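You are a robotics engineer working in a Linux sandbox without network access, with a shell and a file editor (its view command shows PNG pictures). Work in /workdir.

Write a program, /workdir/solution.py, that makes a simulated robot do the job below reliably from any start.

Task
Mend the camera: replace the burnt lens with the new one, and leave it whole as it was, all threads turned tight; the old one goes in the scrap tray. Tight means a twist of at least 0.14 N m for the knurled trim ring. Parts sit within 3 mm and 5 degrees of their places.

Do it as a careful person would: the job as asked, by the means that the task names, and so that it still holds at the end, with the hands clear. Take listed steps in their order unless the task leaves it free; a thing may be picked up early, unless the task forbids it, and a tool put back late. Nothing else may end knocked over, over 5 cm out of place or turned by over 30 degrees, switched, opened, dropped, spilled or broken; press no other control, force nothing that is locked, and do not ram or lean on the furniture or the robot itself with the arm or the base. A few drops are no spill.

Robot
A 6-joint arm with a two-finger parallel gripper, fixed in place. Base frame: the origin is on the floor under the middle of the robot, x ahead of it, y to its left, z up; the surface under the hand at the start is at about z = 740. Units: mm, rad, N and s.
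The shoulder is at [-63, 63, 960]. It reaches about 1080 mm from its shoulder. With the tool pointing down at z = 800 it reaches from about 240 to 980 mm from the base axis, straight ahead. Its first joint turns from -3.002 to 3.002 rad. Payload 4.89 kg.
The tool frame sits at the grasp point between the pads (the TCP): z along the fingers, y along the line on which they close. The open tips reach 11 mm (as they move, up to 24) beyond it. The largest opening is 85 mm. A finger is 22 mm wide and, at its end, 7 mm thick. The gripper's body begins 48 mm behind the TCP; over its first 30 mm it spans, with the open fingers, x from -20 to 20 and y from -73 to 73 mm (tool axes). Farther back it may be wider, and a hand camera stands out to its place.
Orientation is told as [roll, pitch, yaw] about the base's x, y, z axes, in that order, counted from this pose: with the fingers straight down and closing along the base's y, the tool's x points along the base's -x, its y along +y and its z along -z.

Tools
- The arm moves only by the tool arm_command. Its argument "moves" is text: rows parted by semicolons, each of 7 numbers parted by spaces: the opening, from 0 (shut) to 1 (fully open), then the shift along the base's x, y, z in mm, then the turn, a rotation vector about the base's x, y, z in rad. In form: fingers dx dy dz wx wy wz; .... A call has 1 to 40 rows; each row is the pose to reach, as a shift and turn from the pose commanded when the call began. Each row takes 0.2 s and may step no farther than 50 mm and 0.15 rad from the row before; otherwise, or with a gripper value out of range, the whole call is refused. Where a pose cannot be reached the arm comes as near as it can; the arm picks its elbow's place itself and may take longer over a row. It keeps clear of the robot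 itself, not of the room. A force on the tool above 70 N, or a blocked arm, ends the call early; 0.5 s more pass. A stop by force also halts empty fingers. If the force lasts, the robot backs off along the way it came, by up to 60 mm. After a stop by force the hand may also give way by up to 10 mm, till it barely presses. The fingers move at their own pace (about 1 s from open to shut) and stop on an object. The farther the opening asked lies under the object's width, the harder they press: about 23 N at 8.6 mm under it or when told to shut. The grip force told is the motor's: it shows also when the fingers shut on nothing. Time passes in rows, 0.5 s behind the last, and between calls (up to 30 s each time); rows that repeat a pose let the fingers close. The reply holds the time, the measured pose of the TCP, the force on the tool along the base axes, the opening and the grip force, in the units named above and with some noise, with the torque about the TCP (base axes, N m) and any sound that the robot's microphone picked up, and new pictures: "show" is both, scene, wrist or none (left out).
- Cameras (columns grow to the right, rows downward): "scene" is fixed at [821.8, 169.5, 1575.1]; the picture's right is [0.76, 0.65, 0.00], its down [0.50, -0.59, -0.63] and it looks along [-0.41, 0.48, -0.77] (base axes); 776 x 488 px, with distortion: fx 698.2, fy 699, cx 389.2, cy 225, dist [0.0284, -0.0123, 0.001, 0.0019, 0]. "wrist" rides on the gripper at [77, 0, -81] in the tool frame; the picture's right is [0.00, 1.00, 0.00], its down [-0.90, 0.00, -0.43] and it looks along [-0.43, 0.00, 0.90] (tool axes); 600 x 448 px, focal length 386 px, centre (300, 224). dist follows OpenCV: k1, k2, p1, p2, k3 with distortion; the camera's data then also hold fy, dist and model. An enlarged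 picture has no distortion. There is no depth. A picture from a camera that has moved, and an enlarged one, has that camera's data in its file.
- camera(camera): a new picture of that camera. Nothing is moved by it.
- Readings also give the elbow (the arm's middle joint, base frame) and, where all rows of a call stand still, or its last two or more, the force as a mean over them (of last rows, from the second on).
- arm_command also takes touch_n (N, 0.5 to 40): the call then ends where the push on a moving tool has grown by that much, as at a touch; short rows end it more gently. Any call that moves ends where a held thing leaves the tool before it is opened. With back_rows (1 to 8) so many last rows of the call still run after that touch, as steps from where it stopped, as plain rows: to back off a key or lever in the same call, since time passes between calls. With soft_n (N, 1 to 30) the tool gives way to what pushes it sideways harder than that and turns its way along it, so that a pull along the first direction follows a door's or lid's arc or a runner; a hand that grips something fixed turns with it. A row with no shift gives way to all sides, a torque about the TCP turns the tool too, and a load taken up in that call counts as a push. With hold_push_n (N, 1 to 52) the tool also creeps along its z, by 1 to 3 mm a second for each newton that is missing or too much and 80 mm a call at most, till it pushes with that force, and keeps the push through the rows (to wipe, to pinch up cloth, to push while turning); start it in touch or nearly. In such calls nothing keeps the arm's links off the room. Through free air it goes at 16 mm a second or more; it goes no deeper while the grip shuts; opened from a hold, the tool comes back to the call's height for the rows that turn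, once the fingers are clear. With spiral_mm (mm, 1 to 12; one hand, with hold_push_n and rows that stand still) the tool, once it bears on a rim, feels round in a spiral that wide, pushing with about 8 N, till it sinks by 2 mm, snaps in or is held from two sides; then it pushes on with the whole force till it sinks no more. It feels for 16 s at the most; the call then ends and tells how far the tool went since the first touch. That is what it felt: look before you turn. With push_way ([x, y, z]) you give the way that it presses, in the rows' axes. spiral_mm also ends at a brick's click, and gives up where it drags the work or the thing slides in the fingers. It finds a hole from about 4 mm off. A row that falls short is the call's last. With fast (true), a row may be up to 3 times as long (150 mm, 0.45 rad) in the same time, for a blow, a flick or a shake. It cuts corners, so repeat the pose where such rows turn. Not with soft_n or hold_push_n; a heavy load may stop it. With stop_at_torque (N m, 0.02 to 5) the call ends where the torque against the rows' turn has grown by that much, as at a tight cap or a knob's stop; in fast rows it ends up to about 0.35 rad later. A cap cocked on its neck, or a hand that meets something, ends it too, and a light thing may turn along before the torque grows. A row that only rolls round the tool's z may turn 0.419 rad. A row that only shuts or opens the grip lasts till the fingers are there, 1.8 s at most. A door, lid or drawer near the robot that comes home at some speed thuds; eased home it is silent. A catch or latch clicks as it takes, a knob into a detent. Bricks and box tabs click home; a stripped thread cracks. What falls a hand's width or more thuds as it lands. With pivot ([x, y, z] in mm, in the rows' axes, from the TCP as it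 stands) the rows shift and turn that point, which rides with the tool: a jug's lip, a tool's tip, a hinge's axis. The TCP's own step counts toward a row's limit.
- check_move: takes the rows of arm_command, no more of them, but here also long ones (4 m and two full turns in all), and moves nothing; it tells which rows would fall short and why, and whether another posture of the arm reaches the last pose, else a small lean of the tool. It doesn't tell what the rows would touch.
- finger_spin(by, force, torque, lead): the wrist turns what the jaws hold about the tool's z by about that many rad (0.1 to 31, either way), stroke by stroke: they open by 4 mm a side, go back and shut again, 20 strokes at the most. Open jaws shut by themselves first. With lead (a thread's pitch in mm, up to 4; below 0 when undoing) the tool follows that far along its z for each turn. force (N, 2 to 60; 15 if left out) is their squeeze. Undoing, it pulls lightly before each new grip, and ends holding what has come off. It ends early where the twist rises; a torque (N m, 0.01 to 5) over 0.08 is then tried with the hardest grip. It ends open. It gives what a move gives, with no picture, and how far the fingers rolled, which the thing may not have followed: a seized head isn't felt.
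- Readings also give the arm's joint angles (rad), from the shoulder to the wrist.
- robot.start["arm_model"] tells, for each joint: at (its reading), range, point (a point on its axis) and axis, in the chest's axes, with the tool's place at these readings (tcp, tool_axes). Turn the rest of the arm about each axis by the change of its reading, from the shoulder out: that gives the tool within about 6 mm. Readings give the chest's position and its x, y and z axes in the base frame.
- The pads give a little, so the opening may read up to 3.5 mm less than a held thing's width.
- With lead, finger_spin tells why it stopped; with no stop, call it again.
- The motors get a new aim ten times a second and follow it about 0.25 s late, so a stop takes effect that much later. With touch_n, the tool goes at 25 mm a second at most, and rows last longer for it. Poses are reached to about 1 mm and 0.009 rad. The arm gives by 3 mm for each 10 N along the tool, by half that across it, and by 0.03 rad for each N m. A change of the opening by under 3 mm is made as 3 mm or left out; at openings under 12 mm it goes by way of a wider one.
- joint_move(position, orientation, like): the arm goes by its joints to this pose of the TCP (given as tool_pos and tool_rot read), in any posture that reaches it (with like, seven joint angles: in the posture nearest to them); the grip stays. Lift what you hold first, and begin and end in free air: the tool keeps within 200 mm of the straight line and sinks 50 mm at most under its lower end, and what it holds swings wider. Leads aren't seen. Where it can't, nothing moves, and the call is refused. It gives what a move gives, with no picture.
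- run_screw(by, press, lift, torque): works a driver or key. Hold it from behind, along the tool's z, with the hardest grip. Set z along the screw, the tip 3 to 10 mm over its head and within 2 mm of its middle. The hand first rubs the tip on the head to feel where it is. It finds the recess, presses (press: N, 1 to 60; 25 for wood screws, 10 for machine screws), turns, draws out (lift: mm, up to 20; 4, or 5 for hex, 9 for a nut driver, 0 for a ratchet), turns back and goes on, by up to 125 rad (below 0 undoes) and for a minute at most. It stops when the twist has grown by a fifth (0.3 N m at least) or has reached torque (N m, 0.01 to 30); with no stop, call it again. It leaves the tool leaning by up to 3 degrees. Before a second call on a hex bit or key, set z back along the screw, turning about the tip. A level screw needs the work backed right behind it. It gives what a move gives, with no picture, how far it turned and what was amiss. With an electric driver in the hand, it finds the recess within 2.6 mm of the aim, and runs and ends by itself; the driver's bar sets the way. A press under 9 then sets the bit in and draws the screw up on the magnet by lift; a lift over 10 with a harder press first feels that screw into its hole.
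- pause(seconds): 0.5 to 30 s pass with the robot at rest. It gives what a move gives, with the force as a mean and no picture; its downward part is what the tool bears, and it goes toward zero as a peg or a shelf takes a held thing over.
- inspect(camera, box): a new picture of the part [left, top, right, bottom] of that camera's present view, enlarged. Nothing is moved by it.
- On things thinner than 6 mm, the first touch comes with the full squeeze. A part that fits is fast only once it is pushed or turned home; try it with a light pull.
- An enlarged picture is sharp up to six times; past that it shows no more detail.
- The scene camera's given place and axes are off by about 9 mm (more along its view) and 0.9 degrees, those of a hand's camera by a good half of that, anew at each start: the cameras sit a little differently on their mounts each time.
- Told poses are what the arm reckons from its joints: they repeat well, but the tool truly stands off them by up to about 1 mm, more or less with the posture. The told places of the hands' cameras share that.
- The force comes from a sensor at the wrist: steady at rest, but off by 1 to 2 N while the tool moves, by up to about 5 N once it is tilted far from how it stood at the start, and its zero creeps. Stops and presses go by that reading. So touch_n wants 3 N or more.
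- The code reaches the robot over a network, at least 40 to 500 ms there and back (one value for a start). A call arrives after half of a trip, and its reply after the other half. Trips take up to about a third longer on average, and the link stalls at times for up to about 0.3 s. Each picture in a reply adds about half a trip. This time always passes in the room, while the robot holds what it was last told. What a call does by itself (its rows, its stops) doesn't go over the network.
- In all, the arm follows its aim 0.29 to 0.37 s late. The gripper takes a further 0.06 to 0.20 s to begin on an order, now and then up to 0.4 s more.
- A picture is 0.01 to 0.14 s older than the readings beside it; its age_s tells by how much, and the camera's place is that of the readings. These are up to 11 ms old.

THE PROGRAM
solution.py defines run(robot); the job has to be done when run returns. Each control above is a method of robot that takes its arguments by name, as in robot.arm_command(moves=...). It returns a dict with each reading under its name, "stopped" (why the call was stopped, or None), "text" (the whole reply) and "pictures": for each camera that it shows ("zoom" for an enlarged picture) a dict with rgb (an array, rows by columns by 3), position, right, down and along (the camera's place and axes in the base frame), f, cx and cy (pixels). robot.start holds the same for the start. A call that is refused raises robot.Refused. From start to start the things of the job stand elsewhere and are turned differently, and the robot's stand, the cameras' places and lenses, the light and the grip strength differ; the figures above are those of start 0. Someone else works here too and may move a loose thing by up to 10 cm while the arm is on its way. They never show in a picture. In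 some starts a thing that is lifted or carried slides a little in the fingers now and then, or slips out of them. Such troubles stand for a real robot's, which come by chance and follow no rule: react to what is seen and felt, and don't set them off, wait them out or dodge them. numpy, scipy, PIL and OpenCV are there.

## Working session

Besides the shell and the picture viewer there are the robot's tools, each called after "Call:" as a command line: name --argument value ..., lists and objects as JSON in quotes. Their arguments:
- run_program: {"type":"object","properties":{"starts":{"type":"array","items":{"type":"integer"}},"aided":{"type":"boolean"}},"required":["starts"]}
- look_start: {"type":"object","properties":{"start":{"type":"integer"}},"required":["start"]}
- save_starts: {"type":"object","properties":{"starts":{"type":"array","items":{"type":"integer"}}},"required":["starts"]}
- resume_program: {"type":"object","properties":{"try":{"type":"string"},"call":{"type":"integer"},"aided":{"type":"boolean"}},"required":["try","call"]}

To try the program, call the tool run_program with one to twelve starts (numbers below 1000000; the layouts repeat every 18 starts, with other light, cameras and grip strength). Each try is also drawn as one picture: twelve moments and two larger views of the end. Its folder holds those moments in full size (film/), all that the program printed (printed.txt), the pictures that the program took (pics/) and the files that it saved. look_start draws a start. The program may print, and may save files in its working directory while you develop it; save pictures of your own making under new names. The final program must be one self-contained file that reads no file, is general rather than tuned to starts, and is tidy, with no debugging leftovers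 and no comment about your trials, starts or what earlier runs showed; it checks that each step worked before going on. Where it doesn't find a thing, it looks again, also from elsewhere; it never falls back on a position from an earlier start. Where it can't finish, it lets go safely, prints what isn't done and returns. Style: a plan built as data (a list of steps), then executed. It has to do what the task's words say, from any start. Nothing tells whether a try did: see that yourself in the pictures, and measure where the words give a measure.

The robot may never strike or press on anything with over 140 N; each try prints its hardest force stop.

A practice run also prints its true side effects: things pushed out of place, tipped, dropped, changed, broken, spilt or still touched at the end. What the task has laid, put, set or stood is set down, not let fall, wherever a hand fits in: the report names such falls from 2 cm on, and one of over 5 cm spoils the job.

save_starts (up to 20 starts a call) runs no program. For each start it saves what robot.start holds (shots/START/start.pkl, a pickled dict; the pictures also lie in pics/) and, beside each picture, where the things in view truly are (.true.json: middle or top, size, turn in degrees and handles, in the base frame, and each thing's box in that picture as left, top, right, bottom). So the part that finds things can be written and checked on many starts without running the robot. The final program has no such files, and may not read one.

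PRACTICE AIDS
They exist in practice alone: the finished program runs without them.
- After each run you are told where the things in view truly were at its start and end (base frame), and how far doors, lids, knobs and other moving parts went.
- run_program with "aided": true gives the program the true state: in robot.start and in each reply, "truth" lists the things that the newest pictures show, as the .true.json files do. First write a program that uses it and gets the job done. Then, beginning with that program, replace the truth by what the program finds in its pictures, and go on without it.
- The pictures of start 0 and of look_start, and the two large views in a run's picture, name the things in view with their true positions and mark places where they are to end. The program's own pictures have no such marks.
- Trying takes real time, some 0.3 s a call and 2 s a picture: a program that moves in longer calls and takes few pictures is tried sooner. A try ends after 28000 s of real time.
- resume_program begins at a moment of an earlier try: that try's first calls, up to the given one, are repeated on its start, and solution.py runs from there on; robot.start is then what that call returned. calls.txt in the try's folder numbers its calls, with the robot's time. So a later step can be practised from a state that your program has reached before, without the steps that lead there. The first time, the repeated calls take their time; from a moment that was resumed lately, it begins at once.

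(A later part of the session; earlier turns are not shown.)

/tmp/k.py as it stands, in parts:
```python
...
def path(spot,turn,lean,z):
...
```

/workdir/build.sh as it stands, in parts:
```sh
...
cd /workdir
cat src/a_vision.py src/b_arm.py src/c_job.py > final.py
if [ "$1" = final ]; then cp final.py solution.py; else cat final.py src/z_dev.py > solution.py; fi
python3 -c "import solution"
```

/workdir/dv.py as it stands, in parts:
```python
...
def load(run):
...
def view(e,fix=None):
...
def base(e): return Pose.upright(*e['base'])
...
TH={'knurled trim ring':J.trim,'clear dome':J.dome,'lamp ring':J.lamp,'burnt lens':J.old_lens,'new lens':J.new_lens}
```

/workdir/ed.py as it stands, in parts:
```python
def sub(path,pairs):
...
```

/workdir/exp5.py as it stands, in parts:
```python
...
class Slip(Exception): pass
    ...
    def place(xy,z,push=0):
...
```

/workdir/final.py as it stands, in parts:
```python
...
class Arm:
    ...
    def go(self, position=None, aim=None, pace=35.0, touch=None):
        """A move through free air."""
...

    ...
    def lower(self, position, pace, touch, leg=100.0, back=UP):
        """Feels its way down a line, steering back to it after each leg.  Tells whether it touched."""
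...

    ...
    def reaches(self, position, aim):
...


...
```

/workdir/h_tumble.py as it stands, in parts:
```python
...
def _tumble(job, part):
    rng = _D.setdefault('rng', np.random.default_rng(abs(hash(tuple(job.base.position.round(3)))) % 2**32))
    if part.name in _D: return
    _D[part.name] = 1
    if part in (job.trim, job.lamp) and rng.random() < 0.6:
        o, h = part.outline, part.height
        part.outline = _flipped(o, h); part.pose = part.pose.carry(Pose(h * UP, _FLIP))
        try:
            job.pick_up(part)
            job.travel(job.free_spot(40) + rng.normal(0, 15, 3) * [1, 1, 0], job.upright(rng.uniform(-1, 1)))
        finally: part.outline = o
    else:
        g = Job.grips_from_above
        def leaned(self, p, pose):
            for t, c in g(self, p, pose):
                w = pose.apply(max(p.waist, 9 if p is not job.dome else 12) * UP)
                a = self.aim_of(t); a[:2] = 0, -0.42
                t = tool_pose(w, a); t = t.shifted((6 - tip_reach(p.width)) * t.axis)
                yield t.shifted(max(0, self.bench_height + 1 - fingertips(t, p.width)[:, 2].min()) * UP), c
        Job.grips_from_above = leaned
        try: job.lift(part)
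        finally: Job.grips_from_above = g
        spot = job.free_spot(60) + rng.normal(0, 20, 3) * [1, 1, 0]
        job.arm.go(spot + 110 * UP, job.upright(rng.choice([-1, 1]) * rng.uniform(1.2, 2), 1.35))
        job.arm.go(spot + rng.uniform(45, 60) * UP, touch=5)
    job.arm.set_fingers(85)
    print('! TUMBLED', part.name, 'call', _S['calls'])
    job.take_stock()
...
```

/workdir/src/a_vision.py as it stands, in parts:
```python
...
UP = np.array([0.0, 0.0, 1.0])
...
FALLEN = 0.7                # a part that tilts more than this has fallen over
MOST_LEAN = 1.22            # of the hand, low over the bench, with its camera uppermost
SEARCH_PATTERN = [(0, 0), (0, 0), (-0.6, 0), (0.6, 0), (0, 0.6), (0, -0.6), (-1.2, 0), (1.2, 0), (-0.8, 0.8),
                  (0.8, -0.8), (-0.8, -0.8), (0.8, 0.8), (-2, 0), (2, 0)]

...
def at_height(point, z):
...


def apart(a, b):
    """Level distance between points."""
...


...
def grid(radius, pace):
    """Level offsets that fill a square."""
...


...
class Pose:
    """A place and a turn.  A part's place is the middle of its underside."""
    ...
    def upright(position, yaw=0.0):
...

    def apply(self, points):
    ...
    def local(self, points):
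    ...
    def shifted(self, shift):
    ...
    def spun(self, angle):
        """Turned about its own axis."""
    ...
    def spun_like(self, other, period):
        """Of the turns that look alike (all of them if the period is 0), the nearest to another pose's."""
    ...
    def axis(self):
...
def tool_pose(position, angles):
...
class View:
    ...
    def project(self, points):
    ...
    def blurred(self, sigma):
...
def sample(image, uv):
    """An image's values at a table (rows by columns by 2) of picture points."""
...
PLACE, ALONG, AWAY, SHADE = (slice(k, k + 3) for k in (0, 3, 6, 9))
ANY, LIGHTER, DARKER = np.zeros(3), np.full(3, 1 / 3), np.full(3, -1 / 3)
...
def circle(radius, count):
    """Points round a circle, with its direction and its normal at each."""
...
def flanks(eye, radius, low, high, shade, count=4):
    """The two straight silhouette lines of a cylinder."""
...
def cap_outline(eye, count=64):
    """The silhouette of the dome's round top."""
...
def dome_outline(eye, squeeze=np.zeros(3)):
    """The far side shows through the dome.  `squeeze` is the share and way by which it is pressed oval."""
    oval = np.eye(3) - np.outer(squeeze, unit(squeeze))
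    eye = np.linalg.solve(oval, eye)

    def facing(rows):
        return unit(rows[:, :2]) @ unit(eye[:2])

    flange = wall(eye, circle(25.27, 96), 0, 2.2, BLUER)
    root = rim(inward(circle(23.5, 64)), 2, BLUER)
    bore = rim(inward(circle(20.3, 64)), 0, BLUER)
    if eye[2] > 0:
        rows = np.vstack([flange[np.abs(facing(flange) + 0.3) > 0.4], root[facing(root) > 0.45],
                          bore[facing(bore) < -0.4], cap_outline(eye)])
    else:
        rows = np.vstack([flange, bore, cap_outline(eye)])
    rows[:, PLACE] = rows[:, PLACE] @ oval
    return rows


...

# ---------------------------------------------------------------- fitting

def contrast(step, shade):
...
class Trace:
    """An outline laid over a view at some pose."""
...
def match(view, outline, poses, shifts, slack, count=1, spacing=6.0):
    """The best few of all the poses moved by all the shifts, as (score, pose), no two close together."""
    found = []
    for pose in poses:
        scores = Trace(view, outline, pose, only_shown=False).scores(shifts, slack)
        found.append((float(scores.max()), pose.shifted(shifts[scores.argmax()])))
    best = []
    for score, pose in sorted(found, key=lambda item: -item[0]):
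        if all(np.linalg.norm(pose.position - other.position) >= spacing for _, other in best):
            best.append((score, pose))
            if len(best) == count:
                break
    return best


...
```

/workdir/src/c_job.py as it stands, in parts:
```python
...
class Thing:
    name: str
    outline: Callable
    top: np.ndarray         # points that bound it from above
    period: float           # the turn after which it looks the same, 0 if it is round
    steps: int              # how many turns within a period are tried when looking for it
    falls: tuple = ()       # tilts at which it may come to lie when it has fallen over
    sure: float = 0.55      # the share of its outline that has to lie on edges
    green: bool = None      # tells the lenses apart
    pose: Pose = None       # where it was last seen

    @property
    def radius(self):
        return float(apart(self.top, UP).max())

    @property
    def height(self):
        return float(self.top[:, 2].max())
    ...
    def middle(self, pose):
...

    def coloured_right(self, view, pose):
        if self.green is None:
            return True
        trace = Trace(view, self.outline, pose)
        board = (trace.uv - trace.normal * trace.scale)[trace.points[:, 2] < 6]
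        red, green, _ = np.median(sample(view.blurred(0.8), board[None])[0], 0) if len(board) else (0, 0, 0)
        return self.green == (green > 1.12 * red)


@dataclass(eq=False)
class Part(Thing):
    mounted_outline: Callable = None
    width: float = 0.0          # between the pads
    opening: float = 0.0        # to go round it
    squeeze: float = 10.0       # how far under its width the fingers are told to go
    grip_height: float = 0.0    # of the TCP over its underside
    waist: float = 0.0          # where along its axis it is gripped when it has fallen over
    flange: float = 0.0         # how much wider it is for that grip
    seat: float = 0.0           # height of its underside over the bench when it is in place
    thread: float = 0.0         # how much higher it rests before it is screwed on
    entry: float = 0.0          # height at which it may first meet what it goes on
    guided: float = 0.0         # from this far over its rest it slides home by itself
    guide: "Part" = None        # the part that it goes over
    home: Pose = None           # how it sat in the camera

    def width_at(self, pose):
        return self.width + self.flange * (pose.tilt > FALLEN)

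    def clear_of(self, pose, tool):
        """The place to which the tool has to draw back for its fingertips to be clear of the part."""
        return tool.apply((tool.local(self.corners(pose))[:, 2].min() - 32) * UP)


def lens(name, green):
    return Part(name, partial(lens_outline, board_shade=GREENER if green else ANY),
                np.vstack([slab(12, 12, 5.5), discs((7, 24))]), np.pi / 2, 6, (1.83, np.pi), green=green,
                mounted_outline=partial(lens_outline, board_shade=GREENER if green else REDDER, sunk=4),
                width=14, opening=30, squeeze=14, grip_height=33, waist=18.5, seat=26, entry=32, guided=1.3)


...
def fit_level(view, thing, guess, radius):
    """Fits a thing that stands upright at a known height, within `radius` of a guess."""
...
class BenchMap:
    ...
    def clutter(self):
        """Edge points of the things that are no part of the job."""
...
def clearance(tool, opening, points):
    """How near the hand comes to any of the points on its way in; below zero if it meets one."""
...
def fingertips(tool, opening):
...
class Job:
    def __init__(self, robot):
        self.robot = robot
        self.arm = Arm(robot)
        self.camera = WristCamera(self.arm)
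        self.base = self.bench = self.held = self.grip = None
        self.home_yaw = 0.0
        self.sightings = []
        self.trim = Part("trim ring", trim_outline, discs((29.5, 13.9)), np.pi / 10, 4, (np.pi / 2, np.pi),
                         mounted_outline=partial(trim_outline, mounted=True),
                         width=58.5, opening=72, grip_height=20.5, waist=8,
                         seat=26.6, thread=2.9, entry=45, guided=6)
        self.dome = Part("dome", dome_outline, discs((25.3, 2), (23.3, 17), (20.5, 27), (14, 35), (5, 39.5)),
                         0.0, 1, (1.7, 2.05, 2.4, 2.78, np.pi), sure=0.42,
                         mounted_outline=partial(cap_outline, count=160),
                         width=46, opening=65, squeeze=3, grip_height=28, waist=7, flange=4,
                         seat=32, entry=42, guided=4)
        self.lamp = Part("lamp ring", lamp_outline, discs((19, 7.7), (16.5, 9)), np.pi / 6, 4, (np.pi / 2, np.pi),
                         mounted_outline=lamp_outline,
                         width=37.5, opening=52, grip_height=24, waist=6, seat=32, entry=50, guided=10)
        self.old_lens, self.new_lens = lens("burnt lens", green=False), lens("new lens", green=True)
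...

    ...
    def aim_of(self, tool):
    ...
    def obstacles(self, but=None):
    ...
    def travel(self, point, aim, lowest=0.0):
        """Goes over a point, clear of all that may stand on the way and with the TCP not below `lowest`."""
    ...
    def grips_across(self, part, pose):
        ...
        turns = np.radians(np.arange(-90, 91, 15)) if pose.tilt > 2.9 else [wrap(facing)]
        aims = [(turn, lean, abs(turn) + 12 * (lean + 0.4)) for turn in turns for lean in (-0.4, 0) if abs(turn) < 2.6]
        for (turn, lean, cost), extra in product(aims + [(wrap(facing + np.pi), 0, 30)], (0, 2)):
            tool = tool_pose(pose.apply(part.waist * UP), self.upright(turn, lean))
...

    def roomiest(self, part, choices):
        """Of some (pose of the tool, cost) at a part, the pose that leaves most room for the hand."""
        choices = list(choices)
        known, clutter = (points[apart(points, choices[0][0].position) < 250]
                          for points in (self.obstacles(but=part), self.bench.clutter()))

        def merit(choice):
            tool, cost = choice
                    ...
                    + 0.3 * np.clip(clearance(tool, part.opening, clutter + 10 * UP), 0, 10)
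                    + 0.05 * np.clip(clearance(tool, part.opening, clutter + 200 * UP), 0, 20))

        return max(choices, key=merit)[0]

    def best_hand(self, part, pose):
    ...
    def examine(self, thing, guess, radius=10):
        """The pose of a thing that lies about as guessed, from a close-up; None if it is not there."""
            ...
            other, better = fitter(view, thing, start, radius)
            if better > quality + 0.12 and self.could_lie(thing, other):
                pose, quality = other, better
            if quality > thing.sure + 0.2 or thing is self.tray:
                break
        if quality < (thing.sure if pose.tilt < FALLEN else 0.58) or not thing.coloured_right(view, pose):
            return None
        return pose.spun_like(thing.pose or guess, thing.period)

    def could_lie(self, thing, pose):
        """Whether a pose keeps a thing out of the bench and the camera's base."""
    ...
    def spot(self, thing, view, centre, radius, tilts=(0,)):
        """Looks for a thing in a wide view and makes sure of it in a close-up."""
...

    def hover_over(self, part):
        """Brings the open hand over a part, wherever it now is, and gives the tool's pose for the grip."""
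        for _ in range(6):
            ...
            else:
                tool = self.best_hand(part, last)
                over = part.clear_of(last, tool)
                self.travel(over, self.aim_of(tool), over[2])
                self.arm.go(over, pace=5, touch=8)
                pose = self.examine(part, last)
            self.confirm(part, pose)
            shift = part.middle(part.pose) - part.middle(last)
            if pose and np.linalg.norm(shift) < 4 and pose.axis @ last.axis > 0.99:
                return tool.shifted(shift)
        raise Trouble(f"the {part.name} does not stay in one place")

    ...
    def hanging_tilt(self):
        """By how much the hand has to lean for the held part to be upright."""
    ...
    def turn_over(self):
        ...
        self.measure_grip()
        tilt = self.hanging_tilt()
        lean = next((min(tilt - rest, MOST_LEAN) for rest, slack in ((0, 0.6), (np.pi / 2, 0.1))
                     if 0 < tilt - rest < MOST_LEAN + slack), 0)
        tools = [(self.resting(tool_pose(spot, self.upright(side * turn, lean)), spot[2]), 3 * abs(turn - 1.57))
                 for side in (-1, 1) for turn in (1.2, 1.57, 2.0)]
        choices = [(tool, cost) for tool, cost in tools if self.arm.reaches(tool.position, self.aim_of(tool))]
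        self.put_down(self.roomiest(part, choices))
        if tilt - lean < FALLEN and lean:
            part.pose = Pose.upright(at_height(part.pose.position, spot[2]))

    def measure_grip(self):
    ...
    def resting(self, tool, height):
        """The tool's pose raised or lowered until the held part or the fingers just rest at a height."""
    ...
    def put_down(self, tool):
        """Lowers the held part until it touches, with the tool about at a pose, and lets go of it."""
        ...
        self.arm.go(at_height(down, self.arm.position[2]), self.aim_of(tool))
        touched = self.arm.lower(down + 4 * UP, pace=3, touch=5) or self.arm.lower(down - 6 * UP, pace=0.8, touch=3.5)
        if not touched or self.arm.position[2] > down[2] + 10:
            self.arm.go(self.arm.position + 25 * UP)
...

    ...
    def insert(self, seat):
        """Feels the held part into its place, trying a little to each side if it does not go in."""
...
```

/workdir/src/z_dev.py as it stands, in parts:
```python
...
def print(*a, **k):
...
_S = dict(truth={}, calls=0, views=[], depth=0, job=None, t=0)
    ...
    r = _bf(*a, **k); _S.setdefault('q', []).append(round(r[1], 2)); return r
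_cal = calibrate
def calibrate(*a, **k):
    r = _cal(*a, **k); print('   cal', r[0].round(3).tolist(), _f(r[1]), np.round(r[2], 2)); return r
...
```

View /workdir/m.png

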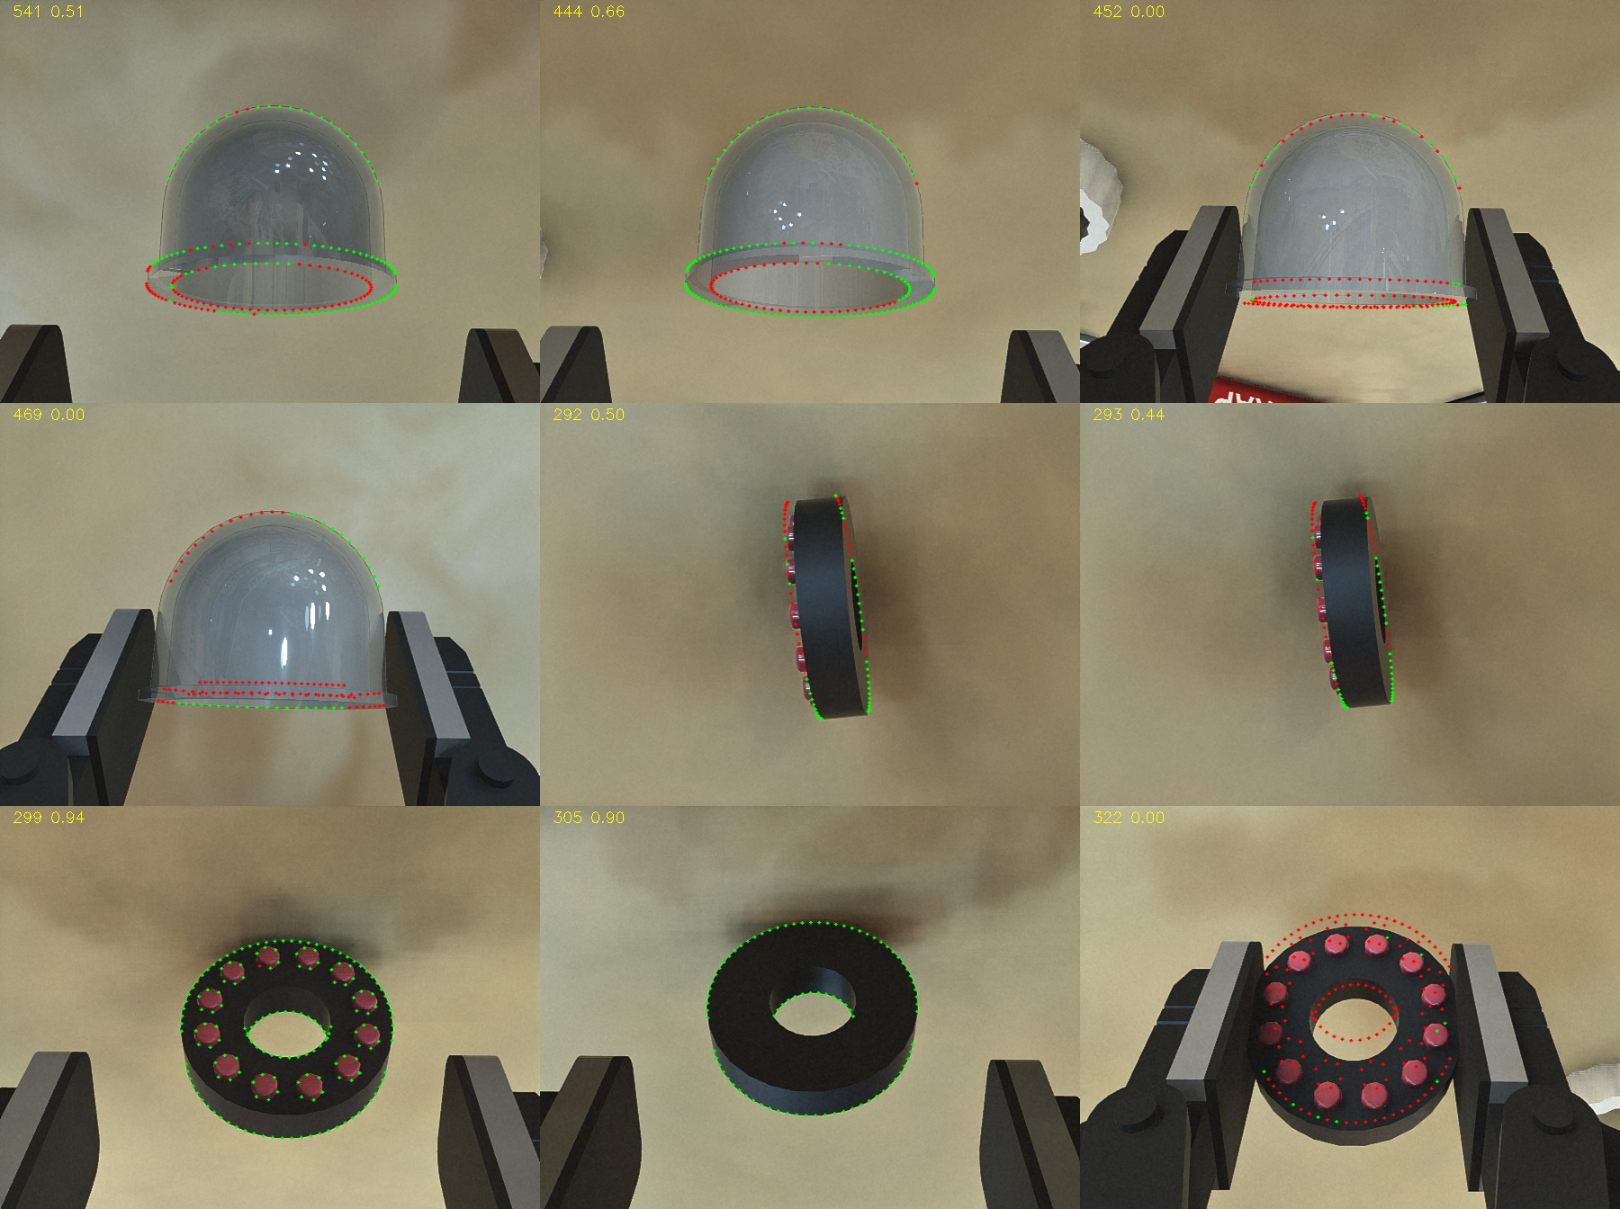

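```bash
cd /workdir && python3 - <<'P'
from ed import sub
sub('src/a_vision.py',[
("""    if eye[2] > 0:
        rows = np.vstack([flange[np.abs(facing(flange) + 0.3) > 0.4], root[facing(root) > 0.45],
                          bore[facing(bore) < -0.4], cap_outline(eye)])
    else:
        rows = np.vstack([flange, bore, cap_outline(eye)])
""","""    rows = np.vstack([flange[np.abs(facing(flange) + 0.3) > 0.4], root[facing(root) > 0.45],
                      bore[facing(bore) < -0.4], cap_outline(eye)])
    if eye[2] < 0:
        rows = np.vstack([flange, bore, cap_outline(eye), flanks(eye, 23.3, 6, 16, ANY)])
        rows[:, SHADE] = ANY
"""),
("""# ---------------------------------------------------------------- fitting
""",'''def has_board(green, view, pose):
    """Tells the lenses apart by the colour of their boards."""
    trace = Trace(view, partial(lens_outline, board_shade=ANY), pose)
    board = (trace.uv - trace.normal * trace.scale)[trace.points[:, 2] < 6]
    colour = np.median(sample(view.blurred(0.8), board[None])[0], 0) if len(board) else np.zeros(3)
    return green == (colour[1] > 1.12 * colour[0])


def has_lamps_on_top(view, pose):
    """Tells the two faces of the lamp ring apart."""
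    top_shows = pose.local(view.eye)[2] > 4
    face = view.project(pose.apply(circle(14.5, 48)[0] + 8.5 * top_shows * UP))
    red, green, _ = sample(view.blurred(0.8), face[None])[0].T + 10
    return top_shows == (np.percentile(red / green, 80) > 1.35)


# ---------------------------------------------------------------- fitting
'''),
])
sub('src/c_job.py',[
("    green: bool = None      # tells the lenses apart\n","    coloured_right: Callable = lambda view, pose: True\n"),
("""
    def coloured_right(self, view, pose):
        if self.green is None:
            return True
        trace = Trace(view, self.outline, pose)
        board = (trace.uv - trace.normal * trace.scale)[trace.points[:, 2] < 6]
        red, green, _ = np.median(sample(view.blurred(0.8), board[None])[0], 0) if len(board) else (0, 0, 0)
        return self.green == (green > 1.12 * red)
""",""),
("np.pi / 2, 6, (1.83, np.pi), green=green,\n","np.pi / 2, 6, (1.83, np.pi),\n                coloured_right=partial(has_board, green),\n"),
("                         mounted_outline=lamp_outline,\n","                         coloured_right=has_lamps_on_top, mounted_outline=lamp_outline,\n"),
("""    found = []
    for _, guess in match(view, thing.outline, poses, grid(radius, 1.6), 1.0, count=8, spacing=0):
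        arm = guess.position - thing.middle(guess)
""","""    guesses = match(view, thing.outline, poses, grid(radius, 1.6), 1.0, count=24, spacing=0)
    found = [(poses[0], 0.0)]
    for rough in [pose for _, pose in guesses if thing.coloured_right(view, pose)][:8]:
        _, guess = match(view, thing.outline, [rough.spun(yaw) for yaw in thing.yaws], grid(0.8, 0.8), 0.6)[0]
        arm = guess.position - thing.middle(guess)
"""),
("""    flange: float = 0.0         # how much wider it is for that grip
""","""    flange: float = 0.0         # how much wider it is for that grip
    lean_back: float = 0.4      # of the hand for that grip
"""),
("waist=7, flange=4,","waist=7, flange=4, lean_back=0.8,"),
("""        aims = [(turn, lean, abs(turn) + 12 * (lean + 0.4)) for turn in turns for lean in (-0.4, 0) if abs(turn) < 2.6]
""","""        aims = [(turn, lean, abs(turn) + 8 * (lean == 0)) for turn in turns for lean in (-part.lean_back, 0)
                if abs(turn) < 2.6]
"""),
("choices[0][0].position) < 250]","choices[0][0].position) < 400]"),
("""                    + 0.05 * np.clip(clearance(tool, part.opening, clutter + 200 * UP), 0, 20))
""","""                    + 0.05 * np.clip(clearance(tool, part.opening, tall_clutter), 0, 20))
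"""),
("""                          for points in (self.obstacles(but=part), self.bench.clutter()))
""","""                          for points in (self.obstacles(but=part), self.bench.clutter()))
        tall_clutter = np.vstack([clutter + 80 * UP, clutter + 200 * UP])
"""),
("""        if quality < (thing.sure if pose.tilt < FALLEN else 0.58) or not thing.coloured_right(view, pose):
            return None
        return pose.spun_like(thing.pose or guess, thing.period)
""","""        sure = thing.sure + 0.1 * (pose.tilt > FALLEN)
        return pose.spun_like(thing.pose or guess, thing.period) if quality > sure else None
"""),
("if better > quality + 0.12 and self.could_lie(thing, other):","if better > quality + 0.12 and self.could_lie(thing, other) and thing.coloured_right(view, other):"),
("            if quality > thing.sure + 0.2 or thing is self.tray:\n","            if max(quality, better) > thing.sure + 0.2 or thing is self.tray:\n"),
("""                tool = self.best_hand(part, last)
                over = part.clear_of(last, tool)
                self.travel(over, self.aim_of(tool), over[2])
                self.arm.go(over, pace=5, touch=8)
                pose = self.examine(part, last)
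""","""                tool = self.best_hand(part, last)
                above = tool_pose(part.middle(last), [0, 0, self.aim_of(tool)[2]])
                self.poise(part, above if last.tilt > FALLEN else tool)
                pose = self.examine(part, last)
"""),
("""                return tool.shifted(shift)
""","""                if pose.tilt < FALLEN:
                    return tool.shifted(shift)
                tool = self.best_hand(part, pose)
                self.poise(part, tool)
                return tool
"""),
("""    def hover_over(self, part):
""",'''    def poise(self, part, tool):
        """Takes the hand to just clear of a part, on its way in to a pose."""
        over, aim = part.clear_of(part.pose, tool), self.aim_of(tool)
        self.travel(over, aim, over[2] + 50 * abs(aim[1]))
        self.arm.go(over, pace=5, touch=8)

    def hover_over(self, part):
'''),
("""        tilt = self.hanging_tilt()
        lean = next((min(tilt - rest, MOST_LEAN) for rest, slack in ((0, 0.6), (np.pi / 2, 0.1))
                     if 0 < tilt - rest < MOST_LEAN + slack), 0)
        tools = [(self.resting(tool_pose(spot, self.upright(side * turn, lean)), spot[2]), 3 * abs(turn - 1.57))
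                 for side in (-1, 1) for turn in (1.2, 1.57, 2.0)]
        choices = [(tool, cost) for tool, cost in tools if self.arm.reaches(tool.position, self.aim_of(tool))]
        self.put_down(self.roomiest(part, choices))
        if tilt - lean < FALLEN and lean:
            part.pose = Pose.upright(at_height(part.pose.position, spot[2]))
""","""        tilt = self.hanging_tilt()
        on_edge = np.pi / 2 in part.falls and tilt > 2
        lean = np.clip(tilt - np.pi / 2 * on_edge, 0, MOST_LEAN) * (tilt < 2.9)
        outward = np.arctan2(spot[1], spot[0])
        tools = [self.resting(tool_pose(spot, [0, lean, outward + turn]), spot[2]) for turn in LEAN_TURNS]
        choices = [(tool, 0) for tool in tools if self.arm.reaches(tool.position, self.aim_of(tool))]
        self.put_down(self.roomiest(part, choices))
        if part.pose.tilt < 0.9:
            part.pose = Pose.upright(at_height(part.pose.position, spot[2]))
"""),
("""        touched = self.arm.lower(down + 4 * UP, pace=3, touch=5) or self.arm.lower(down - 6 * UP, pace=0.8, touch=3.5)
""","""        floor = down + (self.bench_height - 6 - fingertips(tool, self.arm.gap)[:, 2].min()) * UP
        touched = self.arm.lower(down + 4 * UP, pace=3, touch=5) or self.arm.lower(floor, pace=0.8, touch=3.5)
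"""),
])
sub('src/a_vision.py',[
("MOST_LEAN = 1.22            # of the hand, low over the bench, with its camera uppermost\n",
"""MOST_LEAN = 1.22            # of the hand, low over the bench, with its camera uppermost
LEAN_TURNS = (-1.2, -0.9, -0.6, 0, 0.6, 0.9, 1.2)   # from straight outward; beyond these the wrist sinks to the bench
"""),
])
sub('src/z_dev.py',[("_cal = calibrate\n","""_ff = fit_fallen
def fit_fallen(*a, **k):
    r = _ff(*a, **k); _S.setdefault('q', []).append('F%.2f' % r[1]); return r
_cal = calibrate
""")])
sub('h_tumble.py',[("job.upright(rng.choice([-1, 1]) * rng.uniform(1.2, 2), 1.35))","np.array([0, 1.3, np.arctan2(spot[1], spot[0]) + rng.choice([-1, 1]) * rng.uniform(1.0, 1.3)]))"),
("        job.arm.go(spot + rng.uniform(45, 60) * UP, touch=5)\n","        job.arm.go(spot + rng.uniform(45, 60) * UP, touch=5)\n")])
P
./build.sh
cat > t_fall.py <<'P'
import sys,time,re; sys.path.insert(0,'/workdir')
from dv import *
ims=[]
for r,cs,n in (('034_start48',(87,),'clear dome'),('036_start54',(397,403,440,444,495,501,530,537,541,552,434,494,535,536),'clear dome'),('036_start54',(292,293,299,305,311,339,270),'lamp ring'),('034_start46',(72,76,93,66,67,68),'knurled trim ring'),('034_start48',(92,),'clear dome')):
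    V=load(r); th=TH[n]
    for c in cs:
        e=V[c]; v=view(e); place=at_height(e['truth'][n]['centre'],base(e).position[2])+[3,-3,0]
        if r+str(c)=='034_start4892': place=at_height(e['truth']['knurled trim ring']['centre'],place[2])
        t=time.time(); p,q=fit_fallen(v,th,place,10); t=time.time()-t
        l=fit_level(v,th,Pose.upright(place),10)
        print(r,c,n,p.axis.round(2),round(np.degrees(p.tilt)),th.middle(p).round(1),round(q,2),'level',round(l[1],2),th.coloured_right(v,l[0]),e['truth'][n]['centre'],e['truth'][n]['tilt'],round(t,2))
P
python3 t_fall.py
```

```text
034_start48 87 clear dome [-0.25 -0.25 -0.93] 159 [541.9 552.2 759.9] 0.7 level 0.26 True [542.0, 553.0, 759.0] 159 0.51
036_start54 397 clear dome [ 0.  0. -1.] 180 [587.1 447.3 760. ] 0.77 level 0.08 True [587.0, 447.0, 760.0] 180 0.49
036_start54 403 clear dome [ 0. -0. -1.] 180 [586.7 447.2 759.6] 0.77 level 0.12 True [587.0, 447.0, 760.0] 180 0.48
036_start54 440 clear dome [ 0.23 -0.27 -0.93] 159 [554.1 439.7 760.1] 0.76 level 0.14 True [554.0, 440.0, 759.0] 159 0.46
036_start54 444 clear dome [ 0.24 -0.28 -0.93] 159 [554.3 439.4 759.3] 0.84 level 0.09 True [554.0, 440.0, 759.0] 159 0.49
036_start54 495 clear dome [ 0.23  0.31 -0.92] 157 [393.4 583.8 760.5] 0.91 level 0.14 True [392.0, 584.0, 759.0] 159 0.47
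036_start54 501 clear dome [ 0.13  0.32 -0.94] 160 [391.6 584.  759.8] 0.89 level 0.21 True [392.0, 584.0, 759.0] 159 0.48
036_start54 530 clear dome [-0.27  0.25 -0.93] 158 [427.1 562.6 759.7] 0.78 level 0.15 True [428.0, 562.0, 759.0] 158 0.46
036_start54 537 clear dome [-0.26  0.25 -0.93] 159 [427.6 561.5 759.9] 0.8 level 0.25 True [428.0, 562.0, 759.0] 158 0.48
036_start54 541 clear dome [-0.27  0.25 -0.93] 158 [427.3 562.6 759.4] 0.81 level 0.19 True [428.0, 562.0, 759.0] 158 0.45
036_start54 552 clear dome [-0.27  0.25 -0.93] 158 [427.3 562.6 759.7] 0.79 level 0.18 True [428.0, 562.0, 759.0] 158 0.46
036_start54 434 clear dome [ 0.23 -0.27 -0.93] 159 [553.7 440.9 759.7] 0.87 level 0.15 True [554.0, 440.0, 759.0] 159 0.51
036_start54 494 clear dome [ 0.99  0.   -0.13] 97 [395.  581.  762.2] 0.0 level 0.0 True [392.0, 584.0, 759.0] 159 0.31
036_start54 535 clear dome [ 0.99  0.   -0.13] 97 [431.  559.  762.2] 0.0 level 0.0 True [428.0, 562.0, 759.0] 158 0.37
036_start54 536 clear dome [ 0.99  0.   -0.13] 97 [431.  559.  762.2] 0.0 level 0.0 True [428.0, 562.0, 759.0] 158 0.31
036_start54 292 lamp ring [ 0.84 -0.54  0.01] 89 [563.  417.5 758.3] 0.38 level 0.16 False [561.0, 418.0, 759.0] 90 0.23
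036_start54 293 lamp ring [ 0.83 -0.56  0.02] 89 [562.8 417.7 758.3] 0.44 level 0.14 False [561.0, 418.0, 759.0] 90 0.21
036_start54 299 lamp ring [ 0.79 -0.61  0.01] 90 [562.1 418.2 758.3] 0.94 level 0.2 True [561.0, 418.0, 759.0] 90 0.25
036_start54 305 lamp ring [ 0.8 -0.6 -0. ] 90 [561.8 418.6 758.8] 0.89 level 0.24 False [561.0, 418.0, 759.0] 90 0.21
036_start54 311 lamp ring [ 0.8 -0.6  0. ] 90 [562.  418.1 758.3] 0.95 level 0.23 True [561.0, 418.0, 759.0] 90 0.29
036_start54 339 lamp ring [1.   0.05 0.02] 89 [586.2 388.6 758.2] 0.35 level 0.89 True [590.0, 402.0, 744.0] 0 0.21
036_start54 270 lamp ring [ 0.95 -0.32  0.02] 89 [685.4 476.9 758.3] 0.23 level 0.86 True [688.0, 485.0, 744.0] 0 0.21
034_start46 72 knurled trim ring [-0.09  0.06 -0.99] 173 [589.2 569.4 750.7] 0.95 level 0.26 True [589.0, 570.0, 750.0] 174 0.23
034_start46 76 knurled trim ring [-0.03  0.05 -1.  ] 177 [590.1 570.2 747.4] 0.51 level 0.31 True [589.0, 570.0, 750.0] 174 0.21
034_start46 93 knurled trim ring [-0.  0. -1.] 180 [643.5 530.3 747.6] 0.92 level 0.6 True [643.0, 531.0, 747.0] 180 0.21
034_start46 66 knurled trim ring [-0.1   0.06 -0.99] 173 [588.9 569.3 751.2] 0.9 level 0.32 True [589.0, 570.0, 750.0] 174 0.22
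034_start46 67 knurled trim ring [ 0.53 -0.85  0.01] 90 [602.8 576.  769.3] 0.32 level 0.0 True [589.0, 570.0, 750.0] 174 0.16
034_start46 68 knurled trim ring [-0.46  0.89 -0.03] 92 [585.6 573.  769.3] 0.36 level 0.34 True [589.0, 570.0, 750.0] 174 0.17
034_start48 92 clear dome [ 0.68 -0.03 -0.73] 137 [600.9 527.7 760.2] 0.3 level 0.17 True [542.0, 553.0, 759.0] 159 0.45
```

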